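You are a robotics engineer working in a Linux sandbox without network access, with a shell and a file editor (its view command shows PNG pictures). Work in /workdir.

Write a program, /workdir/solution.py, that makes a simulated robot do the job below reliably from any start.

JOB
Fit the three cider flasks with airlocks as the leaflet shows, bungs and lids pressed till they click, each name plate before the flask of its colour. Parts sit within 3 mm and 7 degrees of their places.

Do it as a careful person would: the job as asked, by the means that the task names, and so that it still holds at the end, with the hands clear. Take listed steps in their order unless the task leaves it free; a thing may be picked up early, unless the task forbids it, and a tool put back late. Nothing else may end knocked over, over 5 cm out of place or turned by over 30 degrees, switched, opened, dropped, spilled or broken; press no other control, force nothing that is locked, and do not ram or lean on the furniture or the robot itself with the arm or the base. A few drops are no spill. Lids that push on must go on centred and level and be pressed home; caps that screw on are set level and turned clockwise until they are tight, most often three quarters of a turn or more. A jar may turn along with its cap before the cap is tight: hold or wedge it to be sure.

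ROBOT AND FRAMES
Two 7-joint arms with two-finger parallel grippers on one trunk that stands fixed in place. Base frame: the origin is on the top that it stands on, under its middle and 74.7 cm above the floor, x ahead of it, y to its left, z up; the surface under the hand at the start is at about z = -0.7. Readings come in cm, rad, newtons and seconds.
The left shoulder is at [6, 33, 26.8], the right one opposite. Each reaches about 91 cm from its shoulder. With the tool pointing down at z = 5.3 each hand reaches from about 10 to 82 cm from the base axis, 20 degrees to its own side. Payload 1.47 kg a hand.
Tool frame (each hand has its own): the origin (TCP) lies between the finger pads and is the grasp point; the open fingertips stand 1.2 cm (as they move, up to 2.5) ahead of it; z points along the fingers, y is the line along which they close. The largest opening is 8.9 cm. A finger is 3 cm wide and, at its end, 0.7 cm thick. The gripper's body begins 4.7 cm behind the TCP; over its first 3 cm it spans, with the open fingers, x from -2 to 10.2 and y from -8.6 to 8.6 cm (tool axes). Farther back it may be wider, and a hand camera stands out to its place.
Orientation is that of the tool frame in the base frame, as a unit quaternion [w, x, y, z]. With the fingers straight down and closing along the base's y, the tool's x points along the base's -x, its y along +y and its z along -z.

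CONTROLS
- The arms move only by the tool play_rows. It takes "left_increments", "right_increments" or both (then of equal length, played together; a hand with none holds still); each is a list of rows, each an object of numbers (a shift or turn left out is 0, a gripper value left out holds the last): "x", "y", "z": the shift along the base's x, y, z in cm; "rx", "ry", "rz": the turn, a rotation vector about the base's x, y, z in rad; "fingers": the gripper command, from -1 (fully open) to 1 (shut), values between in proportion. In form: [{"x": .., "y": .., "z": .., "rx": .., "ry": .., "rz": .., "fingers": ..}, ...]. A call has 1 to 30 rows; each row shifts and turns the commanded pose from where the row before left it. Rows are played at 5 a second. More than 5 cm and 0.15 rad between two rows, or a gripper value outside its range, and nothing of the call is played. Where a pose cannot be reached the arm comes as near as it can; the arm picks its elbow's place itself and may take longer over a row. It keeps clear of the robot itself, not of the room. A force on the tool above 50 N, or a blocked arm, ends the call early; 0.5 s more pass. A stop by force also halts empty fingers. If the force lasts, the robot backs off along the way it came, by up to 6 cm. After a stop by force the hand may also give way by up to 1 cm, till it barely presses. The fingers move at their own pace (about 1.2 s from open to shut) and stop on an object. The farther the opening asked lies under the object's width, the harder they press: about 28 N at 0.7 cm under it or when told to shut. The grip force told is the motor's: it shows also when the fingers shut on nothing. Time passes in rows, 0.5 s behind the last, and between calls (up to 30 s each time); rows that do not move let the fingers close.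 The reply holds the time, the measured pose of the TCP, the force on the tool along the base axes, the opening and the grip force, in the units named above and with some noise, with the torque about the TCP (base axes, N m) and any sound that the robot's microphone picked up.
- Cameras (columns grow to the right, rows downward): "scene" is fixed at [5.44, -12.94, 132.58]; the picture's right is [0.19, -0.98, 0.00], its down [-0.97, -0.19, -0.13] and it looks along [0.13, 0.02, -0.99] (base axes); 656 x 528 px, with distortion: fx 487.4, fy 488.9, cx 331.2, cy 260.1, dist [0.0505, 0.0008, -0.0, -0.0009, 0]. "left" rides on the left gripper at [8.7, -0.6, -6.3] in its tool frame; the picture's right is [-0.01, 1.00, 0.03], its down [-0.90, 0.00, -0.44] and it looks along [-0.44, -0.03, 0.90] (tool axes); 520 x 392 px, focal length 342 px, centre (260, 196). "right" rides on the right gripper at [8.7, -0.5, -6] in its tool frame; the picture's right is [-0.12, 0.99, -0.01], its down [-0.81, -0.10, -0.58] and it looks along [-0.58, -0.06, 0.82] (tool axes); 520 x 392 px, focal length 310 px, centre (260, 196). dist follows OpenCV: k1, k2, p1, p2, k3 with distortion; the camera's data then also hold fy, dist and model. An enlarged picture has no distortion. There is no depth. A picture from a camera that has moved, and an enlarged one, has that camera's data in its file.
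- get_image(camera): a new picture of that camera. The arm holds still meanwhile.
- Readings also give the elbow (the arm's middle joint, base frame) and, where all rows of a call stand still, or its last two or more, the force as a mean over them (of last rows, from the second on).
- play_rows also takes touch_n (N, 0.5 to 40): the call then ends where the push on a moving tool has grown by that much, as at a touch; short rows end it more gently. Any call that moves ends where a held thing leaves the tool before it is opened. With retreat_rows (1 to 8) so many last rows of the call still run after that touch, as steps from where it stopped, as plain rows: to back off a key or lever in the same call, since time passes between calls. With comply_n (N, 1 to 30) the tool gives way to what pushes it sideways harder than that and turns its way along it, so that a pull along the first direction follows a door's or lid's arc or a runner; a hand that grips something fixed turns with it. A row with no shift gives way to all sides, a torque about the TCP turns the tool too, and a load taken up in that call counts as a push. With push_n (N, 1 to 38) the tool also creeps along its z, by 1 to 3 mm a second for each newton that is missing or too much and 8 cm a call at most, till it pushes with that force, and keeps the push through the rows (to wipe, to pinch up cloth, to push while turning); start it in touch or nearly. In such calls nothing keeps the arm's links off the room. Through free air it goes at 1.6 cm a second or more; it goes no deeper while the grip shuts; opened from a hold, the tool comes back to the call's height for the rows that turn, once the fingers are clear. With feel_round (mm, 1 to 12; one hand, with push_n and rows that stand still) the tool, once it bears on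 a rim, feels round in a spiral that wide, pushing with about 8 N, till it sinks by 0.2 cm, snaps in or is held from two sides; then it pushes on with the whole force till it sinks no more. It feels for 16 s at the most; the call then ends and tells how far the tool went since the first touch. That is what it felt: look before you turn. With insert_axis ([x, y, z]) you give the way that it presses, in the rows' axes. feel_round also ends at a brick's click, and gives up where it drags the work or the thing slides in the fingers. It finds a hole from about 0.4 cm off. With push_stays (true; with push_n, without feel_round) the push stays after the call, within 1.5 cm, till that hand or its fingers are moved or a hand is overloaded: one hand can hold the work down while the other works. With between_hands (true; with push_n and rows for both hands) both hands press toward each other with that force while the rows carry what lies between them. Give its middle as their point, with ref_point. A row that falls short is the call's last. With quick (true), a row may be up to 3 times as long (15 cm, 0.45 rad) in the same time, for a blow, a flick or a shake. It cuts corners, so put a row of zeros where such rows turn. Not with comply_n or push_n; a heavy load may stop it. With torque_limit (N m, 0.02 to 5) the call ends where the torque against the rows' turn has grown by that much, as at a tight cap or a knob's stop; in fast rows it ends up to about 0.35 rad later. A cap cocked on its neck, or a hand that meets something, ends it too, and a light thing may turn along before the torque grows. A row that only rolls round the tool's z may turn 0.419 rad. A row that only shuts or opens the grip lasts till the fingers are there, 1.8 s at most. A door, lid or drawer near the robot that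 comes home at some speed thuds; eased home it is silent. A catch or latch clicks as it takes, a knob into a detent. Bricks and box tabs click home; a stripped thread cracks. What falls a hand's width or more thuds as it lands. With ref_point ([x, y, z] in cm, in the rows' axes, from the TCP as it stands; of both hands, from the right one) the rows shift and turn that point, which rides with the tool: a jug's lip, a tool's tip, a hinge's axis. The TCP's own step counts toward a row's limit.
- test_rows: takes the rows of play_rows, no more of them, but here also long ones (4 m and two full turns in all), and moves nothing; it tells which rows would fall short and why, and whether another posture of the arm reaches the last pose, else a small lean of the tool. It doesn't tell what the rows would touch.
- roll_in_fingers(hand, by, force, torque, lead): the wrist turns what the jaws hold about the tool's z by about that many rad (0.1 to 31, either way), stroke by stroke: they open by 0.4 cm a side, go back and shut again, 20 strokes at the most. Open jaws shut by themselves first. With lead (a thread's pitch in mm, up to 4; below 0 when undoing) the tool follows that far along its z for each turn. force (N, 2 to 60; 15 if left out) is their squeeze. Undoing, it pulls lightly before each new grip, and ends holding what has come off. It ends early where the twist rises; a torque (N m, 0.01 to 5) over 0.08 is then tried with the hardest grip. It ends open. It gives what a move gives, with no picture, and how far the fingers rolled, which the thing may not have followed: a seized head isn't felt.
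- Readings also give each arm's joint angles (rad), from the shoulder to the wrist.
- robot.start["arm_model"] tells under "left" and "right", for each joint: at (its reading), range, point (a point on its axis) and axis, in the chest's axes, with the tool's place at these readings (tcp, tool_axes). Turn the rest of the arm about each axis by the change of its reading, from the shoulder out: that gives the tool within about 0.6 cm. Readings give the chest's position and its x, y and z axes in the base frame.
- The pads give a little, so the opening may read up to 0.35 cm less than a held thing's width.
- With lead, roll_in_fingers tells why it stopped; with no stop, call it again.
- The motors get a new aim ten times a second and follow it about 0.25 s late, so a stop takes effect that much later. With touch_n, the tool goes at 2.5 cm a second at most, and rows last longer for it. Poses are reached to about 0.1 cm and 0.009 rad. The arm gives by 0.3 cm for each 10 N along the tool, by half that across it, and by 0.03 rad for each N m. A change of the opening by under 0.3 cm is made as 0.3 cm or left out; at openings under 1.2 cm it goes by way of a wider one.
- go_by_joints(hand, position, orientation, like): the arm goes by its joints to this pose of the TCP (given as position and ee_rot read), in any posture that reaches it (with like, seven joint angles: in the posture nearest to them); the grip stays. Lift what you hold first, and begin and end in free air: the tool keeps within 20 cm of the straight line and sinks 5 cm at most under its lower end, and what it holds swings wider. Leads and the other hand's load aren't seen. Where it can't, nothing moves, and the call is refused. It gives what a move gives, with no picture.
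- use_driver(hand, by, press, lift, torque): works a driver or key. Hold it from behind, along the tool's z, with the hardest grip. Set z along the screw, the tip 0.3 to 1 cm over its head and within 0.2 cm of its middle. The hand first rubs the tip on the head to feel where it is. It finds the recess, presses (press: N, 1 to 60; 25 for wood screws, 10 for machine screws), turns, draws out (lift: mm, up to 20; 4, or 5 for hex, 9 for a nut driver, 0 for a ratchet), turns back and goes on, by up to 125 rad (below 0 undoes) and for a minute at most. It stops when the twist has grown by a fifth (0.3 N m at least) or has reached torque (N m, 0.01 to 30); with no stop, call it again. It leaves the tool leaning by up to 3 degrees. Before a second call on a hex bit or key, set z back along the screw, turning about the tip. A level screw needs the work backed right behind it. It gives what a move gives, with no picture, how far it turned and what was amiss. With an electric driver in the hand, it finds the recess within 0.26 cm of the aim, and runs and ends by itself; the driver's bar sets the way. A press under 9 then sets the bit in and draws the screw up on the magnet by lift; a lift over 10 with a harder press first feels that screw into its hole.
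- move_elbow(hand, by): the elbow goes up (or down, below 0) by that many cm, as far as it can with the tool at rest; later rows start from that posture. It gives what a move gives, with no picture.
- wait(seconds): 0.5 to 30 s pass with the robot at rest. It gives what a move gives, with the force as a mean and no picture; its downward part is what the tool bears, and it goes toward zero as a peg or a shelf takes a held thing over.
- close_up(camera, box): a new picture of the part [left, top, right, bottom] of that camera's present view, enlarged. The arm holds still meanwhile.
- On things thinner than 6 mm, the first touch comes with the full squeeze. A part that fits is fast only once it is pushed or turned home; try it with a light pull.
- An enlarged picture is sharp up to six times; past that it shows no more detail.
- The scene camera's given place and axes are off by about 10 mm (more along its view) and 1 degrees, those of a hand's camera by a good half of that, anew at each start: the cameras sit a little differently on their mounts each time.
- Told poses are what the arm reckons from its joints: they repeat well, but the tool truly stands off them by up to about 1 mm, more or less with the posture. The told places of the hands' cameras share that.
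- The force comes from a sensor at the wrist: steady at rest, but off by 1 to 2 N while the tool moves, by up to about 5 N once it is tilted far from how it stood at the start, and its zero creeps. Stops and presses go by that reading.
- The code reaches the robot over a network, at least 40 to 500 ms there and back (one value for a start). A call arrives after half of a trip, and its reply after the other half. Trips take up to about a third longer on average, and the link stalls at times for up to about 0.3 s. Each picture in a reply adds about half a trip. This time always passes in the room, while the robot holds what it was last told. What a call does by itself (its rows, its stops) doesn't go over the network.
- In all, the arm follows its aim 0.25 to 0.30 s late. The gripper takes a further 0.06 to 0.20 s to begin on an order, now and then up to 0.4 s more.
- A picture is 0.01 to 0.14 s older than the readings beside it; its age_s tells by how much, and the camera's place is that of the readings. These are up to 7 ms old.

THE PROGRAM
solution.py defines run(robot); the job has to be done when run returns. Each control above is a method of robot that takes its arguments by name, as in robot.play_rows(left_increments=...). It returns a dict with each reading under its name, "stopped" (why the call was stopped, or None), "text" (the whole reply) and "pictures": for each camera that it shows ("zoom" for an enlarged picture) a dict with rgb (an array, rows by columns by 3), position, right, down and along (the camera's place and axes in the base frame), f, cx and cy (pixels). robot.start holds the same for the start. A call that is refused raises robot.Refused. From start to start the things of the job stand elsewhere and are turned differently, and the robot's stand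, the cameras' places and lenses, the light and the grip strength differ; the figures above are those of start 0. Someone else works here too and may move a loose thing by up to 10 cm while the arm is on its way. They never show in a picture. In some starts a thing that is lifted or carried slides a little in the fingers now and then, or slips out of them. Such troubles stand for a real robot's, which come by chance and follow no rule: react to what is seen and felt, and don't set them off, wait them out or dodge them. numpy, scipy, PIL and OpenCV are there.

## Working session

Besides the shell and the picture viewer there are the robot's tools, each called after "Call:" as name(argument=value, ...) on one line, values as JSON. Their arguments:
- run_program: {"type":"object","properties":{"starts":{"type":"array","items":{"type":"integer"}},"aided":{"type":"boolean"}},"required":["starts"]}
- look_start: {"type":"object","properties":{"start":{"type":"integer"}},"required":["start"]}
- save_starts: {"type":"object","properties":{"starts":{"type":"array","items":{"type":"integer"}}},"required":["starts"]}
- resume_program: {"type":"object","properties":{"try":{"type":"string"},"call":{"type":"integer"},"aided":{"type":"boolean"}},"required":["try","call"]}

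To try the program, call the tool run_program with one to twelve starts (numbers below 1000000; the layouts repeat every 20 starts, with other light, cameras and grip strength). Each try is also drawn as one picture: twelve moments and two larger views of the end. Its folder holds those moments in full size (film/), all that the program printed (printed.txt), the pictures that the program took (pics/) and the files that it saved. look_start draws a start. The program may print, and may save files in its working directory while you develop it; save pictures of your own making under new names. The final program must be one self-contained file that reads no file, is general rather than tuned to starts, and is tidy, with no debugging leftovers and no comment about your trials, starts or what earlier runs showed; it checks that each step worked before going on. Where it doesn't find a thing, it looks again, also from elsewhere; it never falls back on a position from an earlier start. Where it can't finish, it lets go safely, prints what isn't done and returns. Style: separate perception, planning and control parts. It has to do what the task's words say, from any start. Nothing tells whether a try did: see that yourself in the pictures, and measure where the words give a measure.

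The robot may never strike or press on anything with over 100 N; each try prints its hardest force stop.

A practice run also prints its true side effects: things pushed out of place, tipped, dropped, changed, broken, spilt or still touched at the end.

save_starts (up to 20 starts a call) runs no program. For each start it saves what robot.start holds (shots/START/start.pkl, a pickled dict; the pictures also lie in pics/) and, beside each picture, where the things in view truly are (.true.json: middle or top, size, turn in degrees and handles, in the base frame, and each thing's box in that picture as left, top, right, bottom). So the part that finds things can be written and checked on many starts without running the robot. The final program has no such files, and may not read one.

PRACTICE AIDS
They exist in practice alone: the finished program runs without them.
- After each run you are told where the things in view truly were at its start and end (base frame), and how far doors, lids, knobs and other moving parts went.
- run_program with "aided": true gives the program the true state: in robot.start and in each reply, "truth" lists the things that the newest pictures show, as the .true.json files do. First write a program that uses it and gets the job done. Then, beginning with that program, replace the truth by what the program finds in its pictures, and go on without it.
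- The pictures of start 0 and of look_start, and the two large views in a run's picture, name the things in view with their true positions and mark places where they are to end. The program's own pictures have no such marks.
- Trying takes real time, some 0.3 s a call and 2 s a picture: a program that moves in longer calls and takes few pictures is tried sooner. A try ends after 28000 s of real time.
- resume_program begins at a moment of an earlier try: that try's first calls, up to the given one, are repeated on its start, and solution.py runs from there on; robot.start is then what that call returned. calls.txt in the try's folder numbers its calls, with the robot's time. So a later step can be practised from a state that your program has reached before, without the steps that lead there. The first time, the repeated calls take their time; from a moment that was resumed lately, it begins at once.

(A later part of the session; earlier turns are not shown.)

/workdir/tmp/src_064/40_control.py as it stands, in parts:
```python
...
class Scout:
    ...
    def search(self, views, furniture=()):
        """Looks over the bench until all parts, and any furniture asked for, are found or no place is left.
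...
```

```bash
cd /workdir; cat src/28_near.py; cat dev/off.py | head -90
```

```text
# ======================================================================================
# Perception: close looks
# ======================================================================================


def second_thoughts(part, like, view, world):
    """A part and its likeness, or another account of it that fits a close view clearly better."""
    rivals = dict(accounts(part.shape, part.middle, [view], world))
    askew, askew_like = propped_up([part, *rivals], [view], world)
    doubt = 1.5 if is_upright(part) and not world.has_loss_near(part.middle) else 1.15
    best = max([(part, 1.15 * like), *rivals.items(), (askew, askew_like / doubt)], key=lambda pair: pair[1])[0]
    return best, likeness(best, [view], world)


def follow_up(world, view, wanted):
    """Corrects a wanted part and the things near it by a fresh view, and forgets those that are gone."""
    colour_chances(view, world)
    for thing in sorted(world.loose, key=view.zoom, reverse=True):
        needed = 0.25 if thing is wanted else 0.7
        if view.zoom(thing) > 10 and share_shown(thing, [view], world.screens()) > needed:
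            is_part = thing.shape in KINDS
            can_turn = not (is_part and thing.shape.is_round and abs(thing.pose[2, 2]) > 0.8)
            seen, score = best_fit([thing], [view], world.screens(), sliding(0.4, 0.25 / thing.radius * can_turn))
            seen = right_way_round(seen, [view], world) if thing is wanted else seen
            score = likeness(seen, [view], world) if is_part else score
            if thing is wanted and score < SURE_LIKENESS:
                seen, score = second_thoughts(seen, score, view, world.without(thing))
            if score < LEAST_LIKENESS:
                world.lose(thing)
            elif is_part:
                thing.pose = seen.pose


def has_stayed(part, view, world):
    """Whether a part is, for all that a view shows, where it was seen a moment ago."""
    if share_shown(part, [view], world.screens()) < 0.25:
        return True
    colour_chances(view, world)
    seen, _ = best_fit([part], [view], world.screens(), sliding(0.3))
    return length(seen.middle - part.middle) < 0.6 and likeness(seen, [view], world) > LEAST_LIKENESS / 2


def squeezed(part, view):
    """A held part as it looks: the fingers flatten a rubber bung."""
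    if part.shape is not BUNG:
        return part
    closing = inverse(part.pose) @ view.tool[:, 1]
    flattening = 1 - (view.arm.opening + PAD_GIVE) / np.ptp(part.corners @ view.tool[:3, 1])
    return replace(part, shape=BUNG.carried(np.eye(4) - flattening * np.outer(closing, closing)))


def find_held(part, view):
    """A part in the fingers, which may have slid or swung from where it was taken.

    The simplest account that fits is preferred. The size of a hard round part tells its distance, too.
    """
    if view.arm.opening < EDGE_ON_WIDTH:
        return part
    x, y, z = view.tool[:3, :3].T
    model, across = squeezed(part, view), unit(np.cross(y, part.middle - view.eye))
    steady, score = best_fit([model], [view], (), freedom([0.15 * across, 0.1 * y], 0.002 * np.eye(3)))
    slid, slid_score = best_fit([model], [view], (), freedom([0.6 * x, 0.1 * y, 0.6 * z], 0.002 * np.eye(3)))
    swung, swung_score = best_fit([model, slid], [view], (), freedom([0.6 * x, 0.1 * y, 0.6 * z], [0.2 * y]))
    has_slid = slid_score > 1.2 * score or abs((steady.middle - model.middle) @ across) > 0.2
    held = slid if has_slid and slid_score > 0.95 * score else steady
    held = swung if swung_score > 1.2 * max(score, slid_score) else held
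    if part.shape in (CUP, BELL, LID):
        held = settle(held, [view], (), freedom(0.3 * np.eye(3)), (2.5, 1.5, 1.2, 1.0))
    return replace(part, pose=held.pose)


def assembly(world):
    """The rack and what has been fitted to it, as one thing; the bells are hidden in their cups."""
    shapes = [RACK] + [kind.carried(shifted((FLASK_XS[flask], *kind.seat)))
                       for kind, flask in world.fitted if kind is not BELL]
    whole = Shape("assembly", [solid for shape in shapes for solid in shape.solids],
                  [mark for shape in shapes for mark in shape.marks])
    return replace(world.rack, shape=whole)


def find_standing(plate, view, world):
    """A plate that is known to stand upright between the fingers, but not how far along them."""
    colour_chances(view, world)
    along, across, _ = plate.pose[:3, :3].T
    guesses = [replace(plate, pose=shifted(shift * along) @ plate.pose) for shift in (0.0, -0.8, 0.8)]
    return best_fit(guesses, [view], (), freedom([0.5 * along, 0.1 * across]))[0]


def find_seated(seat, view, world):
    """The part that a view shows at or next to a seat, or None. In doubt it stands upright."""
    colour_chances(view, world)
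    offset = rack_offset(view, world, seat)
    expected = [replace(seat, pose=offset @ seat.pose)]
    part, score = best_fit(expected, [view], world.screens(), sliding(0.25))
    if seat.shape is not BELL:  # of which too little is in view to tell its height or tilt
        cocked, cocked_score = best_fit(expected, [view], world.screens(), freedom(0.3 * np.eye(3), 0.15 * np.eye(3)))
        part = right_way_round(cocked if cocked_score > 1.25 * score else part, [view], world)
    if likeness(part, [view], world) > LEAST_LIKENESS:
        return replace(part, pose=inverse(offset) @ part.pose)
    return None


def rack_offset(view, world, part):
    """The motion that takes the rack from where it is thought to be to where a view shows it behind a part.

    For a bell or a lid, only its cup counts. Down at the plates, too little is in view to tell the height.
    """
    if part.shape in (BELL, LID):
        cups = [world.seat(CUP, flask) for flask in range(len(FLASK_XS))]
        landmark, free = min(cups, key=lambda cup: length(cup.middle - part.middle)), sliding(0.2, rise=0.05)
    else:
        landmark = assembly(world)
        free = freedom(0.2 * np.eye(3), 0.004 * np.eye(3)) if part.shape in AIRLOCK else sliding(0.15, 0.004)
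    return fit(landmark, [view], [part, *world.fixtures], free).pose @ inverse(landmark.pose)


import sys,pickle,time,glob,re; sys.path.insert(0,'/workdir/dev')
from lib import *
import lib
from mont import mont
np.set_printoptions(suppress=True,precision=2,linewidth=170)
def load(run,sel=None):
    L=pickle.load(open(run+'/log.pkl','rb')); A={s:Arm(s,L['start']) for s in('left','right')}; V=[]; T={}
    for i,l in enumerate(L['log']):
        if sel is not None and i not in sel: continue
        for a in A.values(): a.read(l['state'])
        a=A[l['cam']]; o=A['left' if l['cam']=='right' else 'right']
        v=View(l['pic'],a,np.vstack([MAST,a.link_spheres(a.posture),o.spheres(o.posture)])); v.tag=l['tag']; v.truth=l.get('truth'); v.state=l['state']; V.append(v)
        for t in l.get('truth') or []: T[t['name'],tuple(np.round(t['centre'][:2]))]=t
    return A,V,list(T.values())
def draw(v,things,screens=(),k=1,mask=False):
    im=cv2.resize(v.rgb[...,::-1].astype(np.uint8),None,fx=k,fy=k,interpolation=cv2.INTER_CUBIC if k>1 else cv2.INTER_AREA)
    if mask: cv2.drawContours(im,cv2.findContours(cv2.resize(np.uint8(np.isfinite(v.robot_distance)),None,fx=k,fy=k),1,1)[0],-1,(255,255,0),1)
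    for t in things:
        if t is None: continue
        if not any(s.spacing for s in t.shape.solids): P=t.to_world(np.linspace((-100,0,0),(100,0,0),200))
        else: P,_=t.edges(v.eye)
        P=P[v.shows(P,[s for s in screens if s is not t])]
        for u in (v.project(P)+.5)*k-.5: cv2.circle(im,tuple(np.int32(u*16).tolist()),12 if k>1 else 8,(255,0,255),-1,cv2.LINE_AA,4)
    return im
def crop(v,t,things,size=200,screens=()):
    c=v.project(t.middle); r=max(12,1.35*t.radius*v.focal/length(t.middle-v.eye)); k=size/2/r
    M=np.array([[k,0,size/2-k*c[0]],[0,k,size/2-k*c[1]]]); im=cv2.warpAffine(v.rgb[...,::-1].astype(np.uint8),M,(size,size),flags=cv2.INTER_CUBIC)
    for t in things:
        P,_=t.edges(v.eye); P=P[v.shows(P,[s for s in (*screens,v.fingers) if s.shape is not t.shape])]
        for u in v.project(P)@M[:,:2].T+M[:,2]: cv2.circle(im,tuple(np.int32(u*16).tolist()),10,(255,0,255),-1,cv2.LINE_AA,4)
    return im
def err(a): s,t=difference(np.eye(4),a.mount_error); return np.r_[s,np.degrees(t)]
def yaw(t): return np.degrees(np.arctan2(t.pose[1,0],t.pose[0,0]))
def save(ims,cols,labels=None,f='a'): cv2.imwrite(f'/workdir/tmp/{f}.jpg',mont(ims,cols,labels))
NAMES={'airlock cup':CUP,'airlock bell':BELL,'rubber bung':BUNG,'airlock lid':LID,'red name plate':PLATES[0],'yellow name plate':PLATES[1],'green name plate':PLATES[2],'slotted block':BLOCK,'airlock rest':REST}
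SCALES={0:1.065,1:.923,2:.981,3:.959,4:1.013,5:1.032,6:.933,7:.928,8:.959,9:1.076,10:.928,11:1.004,12:.946,13:1.047,14:1.0,15:1.043,16:1.0,17:.975,18:.969,19:1.004}
def true_things(T,s):
    out=[]
    for t in T:
        if t['name'] in NAMES and t['tilt']<3:
            out.append(Thing(NAMES[t['name']],shifted((*t['centre'][:2],t['foot_top_z'][0]))@turned(Z,np.radians(t['yaw'])),s))
    return out
def surveys(): return sorted(glob.glob('/workdir/runs/01[234]_*'),key=lambda r:int(r.split('start')[-1])%20)
def thing_of(t,s,table):
    n=t['name']; Y_=turned(Z,np.radians(t['yaw']))
    if n=='leaflet': return Thing(LEAFLET,shifted((*t['centre'][:2],table))@Y_@shifted((0,-t['size'][1]/2,0)),t['size'][0]/43)
    sh=NAMES[n]
    return Thing(sh,shifted(t['centre'])@Y_@turned(X,np.radians(t['tilt']))@shifted(-s*sh.middle),s)
def true_world(n,run=None):
    A,V,T=load(run or surveys()[n]); P,s,E=pickle.load(open('/workdir/data/racks.pkl','rb'))[n]
    for k in A: A[k].mount_error=E[k]
    w=World(Thing(RACK,P,s)); w.fixtures=[Thing(WALL,P),Thing(MAST_FOOT,np.eye(4))]+[Thing(ARM_FOOT,shifted((*a.shoulder[:2],0))) for a in A.values()]
    dz=w.table-np.median([t['foot_top_z'][0] for t in T if 'plate' not in t['name']])
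    for t in T:
        th=thing_of(t,s,w.table-dz); th.pose=shifted(dz*Z)@th.pose; w.loose.append(th)
    return w,A,V
def tilt(g): return int(round(np.degrees(np.arccos(np.clip(-g.pose[2,2],-1,1))*(1 if g.pose[2,0]<0 else -1))))
SH={s.name:s for s in (RACK,BLOCK,REST,LEAFLET,ARM_FOOT,WALL,*KINDS)}
def full_world(n):
    """true world, completed by found furniture and the found direction of lying cups"""
    w,A,V=true_world(n)
    for name,P,s in pickle.load(open(f'/workdir/data/found{n}.pkl','rb')):
        t=Thing(SH[name],P,s)
        if t.shape not in KINDS and w.missing(t.shape) and (n,t.shape)!=(14,REST): w.loose.append(t)
        for p in w.parts(CUP):
            if t.shape is CUP and not is_upright(p) and length(p.middle-t.middle)<1.5 and p.pose[:3,2]@P[:3,2]<0: p.pose=shifted(p.middle)@turned(Z,np.pi)@shifted(-p.middle)@p.pose
    for a in A.values(): a.parking=parking(w,a)
    return w,A,V
SH[MAST_FOOT.name]=MAST_FOOT
def replay(run,call):
    """world as last dumped before a call, the arms, and the views by call number"""
    run=glob.glob(f'/workdir/runs/{run}*')[0]; L=pickle.load(open(run+'/log.pkl','rb')); A,V,_=load(run); W=L['worlds']; D=W[max([k for k in W if k<=call] or [min(W)])]
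    mk=lambda t:Thing(SH[t[0]],t[1],t[2]); w=World(mk(D['rack'])); w.loose=[mk(t) for t in D['loose']]
    w.fixtures=[Thing(ARM_FOOT,shifted((*a.shoulder[:2],0))) for a in A.values()]+[Thing(MAST_FOOT,np.eye(4)),Thing(WALL,w.rack.pose)]
    for n,i in D['fitted']: w.fitted[SH[n],i]=w.seat(SH[n],i)
    st=[c[2] for c in L['calls'][:call] if 'left_position' in c[2]][-1]
    for k,a in A.items(): a.mount_error=D['mount'][k]; a.parking=parking(w,a); a.read(st)
    return w,A,{int(v.tag[1:]):v for v in V},L
def calls(L,a,b):
    for i in range(a,b+1):
        n,k,r=L['calls'][i-1]
        if n=='get_image' or isinstance(r,str): print(i,n,r if isinstance(r,str) else ''); continue
        h=k.get('hand') or ('left' if 'left_increments' in k else 'right'); rows=k.get(h+'_increments',[])
        print(i,n[:4],h[0],len(rows),np.array([sum(x.get(c,0) for x in rows) for c in 'xyz']),{a:b for a,b in k.items() if a in('touch_n','push_n')},'t',r['t'],r[h+'_position'],'F',r[h+'_force'],'w',r[h+'_gripper_width'],r[h+'_gripper_force'],(r['stopped'] or '')[:90],r.get('heard',''))
def tl(p): return int(round(np.degrees(np.arccos(p.pose[2,2].clip(-1,1)))))
class Run:
    """lazy access to a traced run"""
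    def __init__(s,run):
        s.dir=glob.glob(f'/workdir/runs/{run}*')[0]; s.L=L=pickle.load(open(s.dir+'/log.pkl','rb')); s.txt=open((glob.glob(s.dir+'/trace.txt')+[s.dir+'/printed.txt'])[0]).read()
        s.A={k:Arm(k,L['start']) for k in('left','right')}; s.logs={int(l['tag'][1:]):l for l in L['log']}
```

```bash
cd /workdir/dev; python - <<'EOF'
import re,numpy as np
rows=[]
for l in open('/workdir/tmp/ld.txt'):
    m=re.findall(r'\[([-+.\d]+) ([-+.\d]+)\]',l)
    if len(m)==4: rows.append((l.strip(),np.array(m,float),int(re.search(r't\s*([-+]\s*\d+)',l).group(1).replace(' ','')),float(re.search(r'w([.\d]+)',l).group(1))))
A=np.array([r[1] for r in rows]); T=np.array([r[2] for r in rows]); W=np.array([r[3] for r in rows])
for lab,s in [('t>5',T>5),('t0',abs(T)<=5),('t<-5',T<-5),('t0 w>4.3',(abs(T)<=5)&(W>4.3)),('t0 w 4-4.3',(abs(T)<=5)&(W<=4.3)&(W>4)),('t0 w<4',(abs(T)<=5)&(W<=4))]:
    B=A[s]; d=B[:,3]-B[:,1]
    print(lab,len(B),'lid',B[:,0].mean(0).round(3),B[:,0].std(0).round(3),'tot shift',d.mean(0).round(3),d.std(0).round(3),'end>.22',(np.hypot(*B[:,3].T)>.22).sum(),'>.29',(np.hypot(*B[:,3].T)>.29).sum())
for r in rows:
    if r[2]>5: print(r[0])
EOF
grep -n "def grasps" -B2 -A40 ../src/30_planning.py; sed -n 405,503p ../src/30_planning.py
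```

```text
t>5 18 lid [-0.002 -0.022] [0.061 0.042] tot shift [0.059 0.006] [0.109 0.074] end>.22 5 >.29 3
t0 147 lid [0.018 0.003] [0.059 0.047] tot shift [0.006 0.014] [0.083 0.078] end>.22 9 >.29 4
t<-5 12 lid [ 0.01  -0.009] [0.048 0.049] tot shift [-0.036 -0.024] [0.061 0.076] end>.22 0 >.29 0
t0 w>4.3 77 lid [0.015 0.008] [0.063 0.046] tot shift [0.002 0.011] [0.089 0.078] end>.22 5 >.29 2
t0 w 4-4.3 58 lid [0.016 0.002] [0.054 0.047] tot shift [0.015 0.008] [0.079 0.078] end>.22 3 >.29 1
t0 w<4 12 lid [ 0.047 -0.024] [0.046 0.048] tot shift [-0.004  0.066] [0.052 0.062] end>.22 1 >.29 1
t96 494 l s1.00 t+14 w4.21 lid [-0.09 +0.00] 0 fall 0.6 bell [+0.03 -0.09] shift [+0.00 +0.00] 0 end [+0.03 -0.09]
202 509 r s0.97 t+15 w4.16 lid [-0.00 -0.00] 0 fall 0.7 bell [-0.03 +0.09] shift [+0.03 -0.09] 0 end [+0.00 +0.00]
203 443 l s0.96 t+15 w4.22 lid [+0.03 -0.08] 0 fall 0.7 bell [+0.11 -0.08] shift [+0.00 +0.00] 0 end [+0.10 +0.02]
210 510 l s0.93 t+14 w4.04 lid [-0.01 -0.00] 0 fall 0.6 bell [-0.07 -0.07] shift [+0.00 +0.00] 0 end [+0.00 +0.00]
215 433 r s1.05 t+14 w4.13 lid [+0.13 -0.14] 0 fall 0.7 bell [+0.13 -0.06] shift [+0.17 -0.15] 0 end [+0.30 -0.21]
215 466 r s1.05 t+15 w4.20 lid [+0.01 +0.00] 0 fall 0.6 bell [+0.00 +0.00] shift [+0.00 +0.00] 0 end [+0.08 -0.06]
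219 488 r s1.01 t+14 w3.97 lid [-0.08 -0.04] 2 fall 0.5 bell [-0.08 -0.06] shift [-0.06 +0.08] 0 end [-0.06 +0.08]
220 531 r s1.06 t+14 w4.25 lid [-0.06 -0.08] 0 fall 0.7 bell [+0.00 +0.00] shift [+0.00 +0.00] 0 end [+0.08 -0.06]
235 464 r s1.04 t+15 w4.22 lid [-0.01 +0.02] 0 fall 0.7 bell [+0.09 +0.04] shift [+0.00 +0.00] 0 end [+0.09 +0.04]
235 501 r s1.04 t+14 w4.22 lid [-0.02 +0.02] 0 fall 0.6 bell [+0.00 +0.00] shift [+0.14 +0.02] 0 end [+0.22 -0.04]
237 598 r s0.97 t+14 w4.04 lid [+0.02 -0.05] 1 fall 0.7 bell [+0.06 +0.08] shift [+0.00 +0.00] 0 end [-0.08 +0.06]
242 435 l s0.98 t+14 w4.21 lid [+0.09 -0.03] 0 fall 0.8 bell [-0.04 -0.09] shift [+0.22 +0.00] 0 end [+0.27 -0.13]
242 505 r s0.98 t+14 w4.17 lid [+0.01 -0.00] 0 fall 0.7 bell [-0.09 -0.03] shift [+0.13 -0.06] 0 end [+0.00 +0.00]
243 423 l s0.96 t+14 w4.26 lid [+0.03 -0.03] 0 fall 0.6 bell [+0.00 +0.00] shift [+0.10 +0.02] 0 end [+0.18 +0.13]
255 456 r s1.04 t+14 w4.08 lid [+0.04 -0.00] 1 fall 0.5 bell [-0.10 +0.01] shift [+0.00 +0.00] 0 end [-0.10 +0.01]
255 490 r s1.04 t+14 w4.27 lid [+0.00 -0.00] 0 fall 0.6 bell [-0.09 -0.04] shift [+0.09 +0.04] 0 end [+0.00 +0.00]
260 398 r s1.07 t+14 w4.21 lid [+0.02 +0.00] 0 fall 0.5 bell [-0.06 +0.08] shift [+0.00 +0.00] 0 end [-0.06 +0.08]
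275 405 r s1.04 t+14 w4.22 lid [-0.14 +0.02] 0 fall 0.6 bell [-0.19 -0.07] shift [-0.13 +0.06] 0 end [-0.32 -0.02]
311-
312-
313:def grasps(part):
314-    """Ways to hold a part, the tool leaning about the line along which it closes; the easiest come first.
315-
316-    They come from the part's top, unless it stands on that.
317-    """
318-    kind, found = part.shape, []
319-    frame, grips, reaches, widest = np.eye(4), kind.grips, [FAR], kind.solids[0].corners
320-    if not is_upright(part):
321-        is_on_edge = not kind.is_round and abs(part.pose[2, 0]) > 0.8
322-        grips = [grip for grip in grips if (grip.width < 0.95 * np.ptp(widest[:, 0])) == is_on_edge]
323-        reaches = [widest[:, 0 if is_on_edge else 1].max() * part.scale - LOWEST_GRIP]
324-    if part.pose[2, 2] < -0.5:
325-        frame = shifted(kind.height * part.scale * Z) @ turned(X, np.pi)
326-        grips = [replace(grips[0], low=kind.height - widest[:, 2].max() + LOWEST_GRIP, cost=np.pi / 2)]
327-    elif not is_upright(part):
328-        reaches.append(0.6)
329-    tilts = np.radians(np.linspace(-90, 90, 13 if kind.is_round else 25))
330-    for grip, tilt, reach in itertools.product(grips, tilts, reaches):
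331-        lean, width = abs(tilt), grip.width * part.scale
332-        tip = fingertip_place(grip, part.scale, lean, reach) * (np.sign(tilt), 1, 1)
333-        pose = turned(Z, grip.spin) @ shifted(tip) @ turned(Y, np.pi - tilt) @ shifted(-fingertip(width) * Z)
334-        low_camera = max(tilt, 0) * (6 if width < EDGE_ON_WIDTH else 1.5)
335-        cost = (0.5 + 3 * kind.let_go) * lean + 1.2 * lean ** 2 + low_camera + grip.cost + (reach < max(reaches))
336-        if lean <= grip.most_lean:
337-            found.append(Grasp(frame @ pose, width, cost))
338-    return sorted(found, key=lambda grasp: grasp.cost)
339-
340-
341-def closings(part):
342-    """A part's widths, each with the frames about its widest solid whose y runs across it there, more or less level."""
343-    kind = part.shape
344-    frame = part.pose @ shifted(part.scale * kind.solids[0].frame[:3, 3])
345-    ends = part.pose @ shifted(part.scale * kind.middle) @ turned(X, [-np.pi / 2, np.pi / 2])
346-    spins = [full_circle(24)] if kind.is_round else [full_circle(2), full_circle(2) + np.pi / 2]
347-    for frames in [frame @ turned(Z, spin) for spin in spins] + [ends]:
348-        width = np.ptp(part.corners @ frames[0, :3, 1])
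349-        frames = frames[np.abs(frames[:, 2, 1]) < 0.45]
350-        if len(frames) and width + PICK_PLAY < FULL_OPENING:
351-            yield width, frames
352-
353-

class Planner:
    """Plans how one part is moved."""

    def __init__(self, world, arms, part):
        self.world, self.arms, self.part = world, arms, part
        self.holds = [(arm, grasp) for grasp in grasps(part) for arm in arms]
        self.pick_here = cache(lambda arm, grasp: self.pick(arm, grasp, spun(part)))

    def visit(self, arm, grasp, poses, play, lift, start):
        load, openings = replace(self.part, pose=inverse(grasp.pose)), (grasp.width, grasp.width + play)
        space = working_space(self.world, self.arms, arm, openings, load=load, ignore=[self.part])
        return space.visit(poses @ grasp.pose, lift, start)

    def pick(self, arm, grasp, poses):
        on_table = self.part.corners[:, 2].min() < self.world.table + 1 and self.part.shape.is_round
        return self.visit(arm, grasp, poses, PICK_PLAY, 0.8 + (0 if on_table else self.part.shape.depth), arm.posture)

    def place(self, arm, grasp, poses, start):
        return self.visit(arm, grasp, poses, PLACE_PLAY, self.part.shape.depth + 1.3, start)

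    def transfer(self, poses):
        """The easiest way to take the part to any of some poses in one grasp, or None."""
        best = None
        for arm, grasp in self.holds:
            if best and grasp.cost + 1.0 > best.cost:
                break
            pick = self.pick_here(arm, grasp)
            place = pick and self.place(arm, grasp, poses, pick.entry_posture)
            if place and (not best or grasp.cost + pick.cost + place.cost < best.cost):
                best = Transfer(self.part, grasp, pick, place)
        return best

    def to_seat(self, seat):
        transfer = self.transfer(shifted(seat.shape.let_go * Z) @ spun(seat))
        return transfer and replace(transfer, seat=seat)

    def seating_grasps(self, seat):
        """The easiest few arms and grasps with which the part could be put into a seat."""
        poses = shifted(seat.shape.let_go * Z) @ spun(seat)
        able = ((arm, grasp) for grasp in grasps(seat) for arm in self.arms
                if self.place(arm, grasp, poses, arm.posture))
        return list(itertools.islice(able, 3))

    def to_bench(self, attitude, onward):
        """A transfer that rests the part on the bench so that one of some arms and grasps can take it on, or None."""
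        if not any(self.pick_here(arm, grasp) for arm, grasp in self.holds):
            return None
        rested = resting(self.part.shape, self.part.scale, attitude, 0.0)
        for spot in free_spots(self.world.without(self.part), self.arms):
            poses = shifted(spot) @ turned(Z, full_circle(12)) @ rested.pose
            handy = [spun(replace(rested, pose=pose))[::2] for pose in poses
                     if any(self.pick(arm, grasp, pose[None]) for arm, grasp in onward)]
            if handy and (transfer := self.transfer(np.vstack(handy))):
                return transfer
        return None

    def towards(self, seat):
        """The first transfer on the part's way to a seat: it is stood up or, failing that, laid on its side."""
        kind, onward = seat.shape, self.seating_grasps(seat)
        lying = resting(kind, seat.scale, turned(Y if kind.is_round else -X, np.radians(kind.tilts[0])), 0.0)
        righting = [grasp for grasp in grasps(lying) if 0.4 < -grasp.pose[2, 2] < 0.8]
        return onward and (self.to_bench(np.eye(4), onward)
                           or self.to_bench(lying.pose, list(itertools.product(self.arms, righting))))

    def into_the_open(self):
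        """A transfer that takes the part out of a tight place by whatever can be got hold of, or None."""
        part = self.part
        rested = resting(part.shape, part.scale, part.pose, 0.0)
        for bite, arm in itertools.product((0.9, 0.3), self.arms):
            for width, tools in pinches(part, bite):
                space = working_space(self.world, self.arms, arm, (width, width + PICK_PLAY), ignore=[part])
                pick = space.visit(tools, 0.8, arm.posture)
                for spot in free_spots(self.world.without(part), self.arms) if pick else ():
                    grasp = Grasp(inverse(part.pose) @ pick.goal, width, 0.0)
                    poses = shifted(spot) @ turned(Z, full_circle(12)) @ rested.pose
                    if place := self.place(arm, grasp, poses, pick.entry_posture):
                        return Transfer(part, grasp, pick, place)
        return None


def next_transfer(world, arms, seat):
    """What to move next so as to fill a seat: a part for it, straight or by way of the bench, or a part in its way."""
    def plans():
        yield from (Planner(world, arms, part).to_seat(seat) for part in parts)
        yield from (Planner(world, arms, part).towards(seat) for part in parts)
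        for part, other in itertools.product(parts, world.parts(*AIRLOCK)):
            if other is not part and length(other.middle - [part.middle, seat.middle]).min() < 15:
                unhindered = Planner(world.without(other), arms, part)
                if unhindered.to_seat(seat) or unhindered.towards(seat):
                    yield Planner(world, arms, other).to_bench(np.eye(4), [(arm, grasps(other)[0]) for arm in arms])
        for planner in (Planner(world, arms, part) for part in parts):
            yield planner.seating_grasps(seat) and planner.into_the_open()

    parts = sorted(world.parts(seat.shape), key=lambda part: world.rack.to_local(part.middle)[0])
    parts = [part for part in parts if length(part.middle - seat.middle) < 4] or parts
    return next(filter(None, plans()), None)
```

```bash
cd /workdir/dev; sed -n 90,130p off.py; sed -n 150,312p ../src/30_planning.py
```

```text
        s.A={k:Arm(k,L['start']) for k in('left','right')}; s.logs={int(l['tag'][1:]):l for l in L['log']}
        if L['calls'][0][0]!='old': balance_colours([s.view(c) for c in list(s.logs)[:10]])
    def world(s,call):
        W=s.L['worlds']; D=W[max([k for k in W if k<=call] or [min(W)])]; mk=lambda t:Thing(SH[t[0]],t[1],t[2]); w=World(mk(D['rack'])); w.loose=[mk(t) for t in D['loose']]
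        w.fixtures=[Thing(ARM_FOOT,shifted((*a.shoulder[:2],0))) for a in s.A.values()]+[Thing(MAST_FOOT,np.eye(4)),Thing(WALL,w.rack.pose)]
        for n,i in D['fitted']: w.fitted[SH[n],i]=w.seat(SH[n],i)
        for k,a in s.A.items(): a.mount_error=D['mount'][k]
        return w
    def arms(s,call):
        w=s.world(call); st=[c[2] for c in s.L['calls'][:call] if 'left_position' in c[2]][-1]
        for a in s.A.values(): a.parking=parking(w,a); a.read(st)
        return list(s.A.values())
    def view(s,c):
        l=s.logs[c]
        for a in s.A.values(): a.read(l['state'])
        a=s.A[l['cam']]; o=s.A['left' if l['cam']=='right' else 'right']
        v=View(l['pic'],a,np.vstack([MAST,a.link_spheres(a.posture),o.spheres(o.posture)])); v.truth=l.get('truth'); return v
    def pics(s,cs,cols=3,k=.8): save([cv2.resize(s.logs[c]['pic']['rgb'][...,::-1],None,fx=k,fy=k,interpolation=cv2.INTER_AREA) for c in cs],cols,cs)
    def lines(s,name): return [(int(m[1]),SH[m[2]],np.array(m[3].split(),float),int(m[4])) for m in re.finditer(rf'^ *(\d+) +\d+ {name} (.*?)@\[(.*?)\]/(\d+)',s.txt,re.M)]
    def way_out(self, posture, goal, above, look):
        """A tool pose at cruise level that straight moves lead to from a goal, and the posture there."""
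        posture = self.followed(posture, straight_line(goal, above, 3.0) + straight_line(above, look, 3.0))
        if posture is None:
            return None
        outward = unit((look[:3, 3] - self.arm.shoulder) * (1, 1, 0))
        rise = max(CRUISE_LEVEL + 1.0 - self.height(self.laden_hand(look)), 0.0)
        for out, aside in ((0, 0), (-10, 0), (12, 0), (-20, 0), (22, 0), (8, 20), (8, -20), (-8, 28), (-8, -28)):
            entry = shifted(out * outward + aside * np.cross(Z, outward) + rise * Z) @ look
            poses = np.array(straight_line(look, entry, 3.0))
            if self.laden_room(poses).min() > HAND_MARGIN:
                end = self.followed(posture, poses)
                if end is not None and self.cruises(end[None])[0]:
                    return entry, end
        return None

    def at_ease(self, postures):
        """Whether each posture keeps well away from the joints' limits and from a stretched elbow."""
        return (self.arm.slack(postures) > CRUISE_SLACK) & (postures[..., 1] > -1.1) & (postures[..., 3] > 0.75)

    def cruises(self, postures):
        """Whether each posture is fit to begin or end a long move."""
        untried = np.all([length(postures - bad) > 0.3 for bad in self.arm.unreached], axis=0)
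        return untried & self.at_ease(postures) & (self.cruise_room(postures) > 0)

    def viewpoints(self, target, direction, distance, upward=np.zeros(3)):
        """Postures at cruise level, best first, from which the camera sees a target.

        They are near the wanted direction and distance, with the picture's top towards upward.
        """
        dome = [np.cos(lean) * Z + np.sin(lean) * level_direction(full_circle(10)) for lean in (0.2, 0.5, 0.8)]
        rays = np.vstack([unit(direction + 1e-3), *dome])
        eyes = target + distance * np.vstack([rays, 1.25 * rays])
        blocked = np.any([thing.hides(target, eyes) & (thing.distance(target[None]) > 1) for thing in self.things], 0)
        x, y, z = unit(target - eyes).T
        aimed = shifted(eyes) @ turned(Z, np.arctan2(y, x)) @ turned(Y, np.arccos(z))
        cameras = (aimed[:, None] @ turned(Z, full_circle(12))).reshape(-1, 4, 4)
        tools = cameras @ inverse(self.arm.mount)
        astray = 5 * length(rays - rays[0])
        costs = np.repeat(np.concatenate([astray, astray + 0.6]) + 3 * blocked, 12)
        costs += cameras[:, :3, 1] @ upward + 2 * ramp(tools[:, 2, 2], -0.7, 0.0)
        costs += 10 * (self.height(self.laden_hand(tools)) < CRUISE_LEVEL)
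        postures, index = self.arm.solve(tools, swivels=8)
        postures = postures[np.argsort(costs[index] + self.effort(postures, self.arm.posture))[:400]]
        postures = postures[self.cruises(postures)]
        eyes = (self.arm.tool_at(postures) @ self.arm.mount)[:, :3, 3]
        sights = np.insert(np.linspace(eyes, target, 12, axis=1)[:, 3:], 3, 4.0, axis=2)
        hidden = np.minimum(gaps(sights, self.arm.link_spheres(postures)), gaps(sights, self.robot)) < 0
        return postures[np.argsort(hidden, kind="stable")]

    def detours(self, start, goal, count=500):
        """Postures at cruise level by way of which a joint motion might go, the nearest first; new ones each time."""
        chance, tucked = self.chance, lookout(self.arm, 0, -15)
        tucked[[0, 6]] = (start + goal)[[0, 6]] / 2
        vias = chance.dirichlet((1, 1, 0.5), count) @ [start, goal, tucked]
        vias += np.linspace(0, 1.2, count)[:, None] * chance.normal(size=(count, 7))
        vias = vias[self.cruises(vias)]
        return vias[np.argsort(length(vias - start) ** 2 + length(vias - goal) ** 2)]

    def routes(self, start, goal, trail=()):
        """Rows of postures from start to goal with free joint motions between them, the most direct first.

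        The last ones begin by going back along the arm's trail; an empty hand can pass where it has come.
        """
        def is_free(here, there, leeway=0.0):
            sweep = np.linspace(here, there, 2 + int(np.abs(there - here).max() / 0.08))
            return self.cruise_room(sweep).min() >= needed - leeway

        needed = min(0.0, self.cruise_room(np.array([start, goal])).min() - 0.2)
        if is_free(start, goal):
            yield self.stops(start, goal)
        firsts, lasts = [], []
        for via in self.detours(start, goal):
            chains = []
            if is_free(start, via):
                firsts.append(via)
                chains = [[via, last] for last in lasts]
            if is_free(via, goal):
                lasts.append(via)
                chains = [[via] if first is via else [first, via] for first in firsts]
            for chain in sorted(chains, key=lambda chain: length(chain[-1] - chain[0]))[:4]:
                if is_free(chain[0], chain[-1]):
                    yield [stop for leg in itertools.pairwise([start, *chain, goal]) for stop in self.stops(*leg)]
                    break
        for count, earlier in enumerate(trail):
            if is_free(start, earlier, FAR * (earlier is trail[-1] and not len(self.load))):
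                yield from (self.stops(start, earlier) + route for route in self.routes(earlier, goal, trail[:count]))
                break

    def is_roundabout(self, start, goal):
        """Whether the way from one posture to another is much longer than the straight one, if there is any."""
        route = next(self.routes(start, goal), None)
        return not route or length(np.diff([start, *route], axis=0)).sum() > length(goal - start) + 1.0

    def stops(self, start, goal):
        """Cuts a joint motion into pieces in which the tool stays near the straight line."""
        shares = np.linspace(0, 1, 9)
        for count in range(1, 8):
            stops = np.linspace(start, goal, count + 1)
            track = self.arm.tool_at(np.linspace(stops[:-1], stops[1:], len(shares)))[..., :3, 3]
            chord = track[0] + shares[:, None, None] * (track[-1] - track[0])
            sag = np.minimum(track[0], track[-1])[:, 2] - track[..., 2]
            if length(track - chord).max() < 14 and sag.max() < 3:
                break
        return list(stops[1:])


def parking(world, arm):
    """The lookout that is turned as far outward as the wall allows."""
    postures = np.array([lookout(arm, heading, -15) for heading in range(50, -81, -10)])
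    room = Space(world, arm, MAST, FULL_OPENING).cruise_room(postures)
    best = np.argmax(np.minimum(room, 0))
    return postures[best + np.cumprod(room[best + 1:] > 0).sum()]


def working_space(world, arms, arm, openings, **details):
    """The room that an arm has while the other one is parked."""
    other = arms[arm is arms[0]]
    return Space(world, arm, other.spheres(other.parking), openings, **details)


# ======================================================================================
# Planning: grasps and transfers
# ======================================================================================

PICK_PLAY = 1.3  # how much wider than a part the fingers open to come down on it
PLACE_PLAY = 0.7  # and to leave it
LOWEST_GRIP = 0.3  # how near to the table they come


@dataclass(eq=False)
class Grasp:
    """A tool pose in the frame of a part, and the part's width there."""

    pose: np.ndarray
    width: float
    cost: float


@dataclass(eq=False)
class Transfer:
    """How one arm takes a part to its seat or, if there is none, to another place on the bench."""

    part: Thing
    grasp: Grasp
    pick: Visit
    place: Visit
    seat: Thing = None

    @property
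    def cost(self):
        return self.grasp.cost + self.pick.cost + self.place.cost


def fingertip_place(grip, scale, lean, reach):
    """Where in a part's xz plane the fingertips come, so that no corner of them is more than reach past its axis."""
    x, z = PAD_WIDTH * (2 * lean / np.pi - 0.5) - grip.aside, grip.low * scale
    if reach < FAR:
        x = min(x, reach - PAD_WIDTH * np.cos(lean))
        z = max(z + min(x, 0) * np.tan(lean), LOWEST_GRIP)
    return np.array([x, 0, z]) + PAD_WIDTH / 2 * np.array([np.cos(lean), 0, np.sin(lean)])
```

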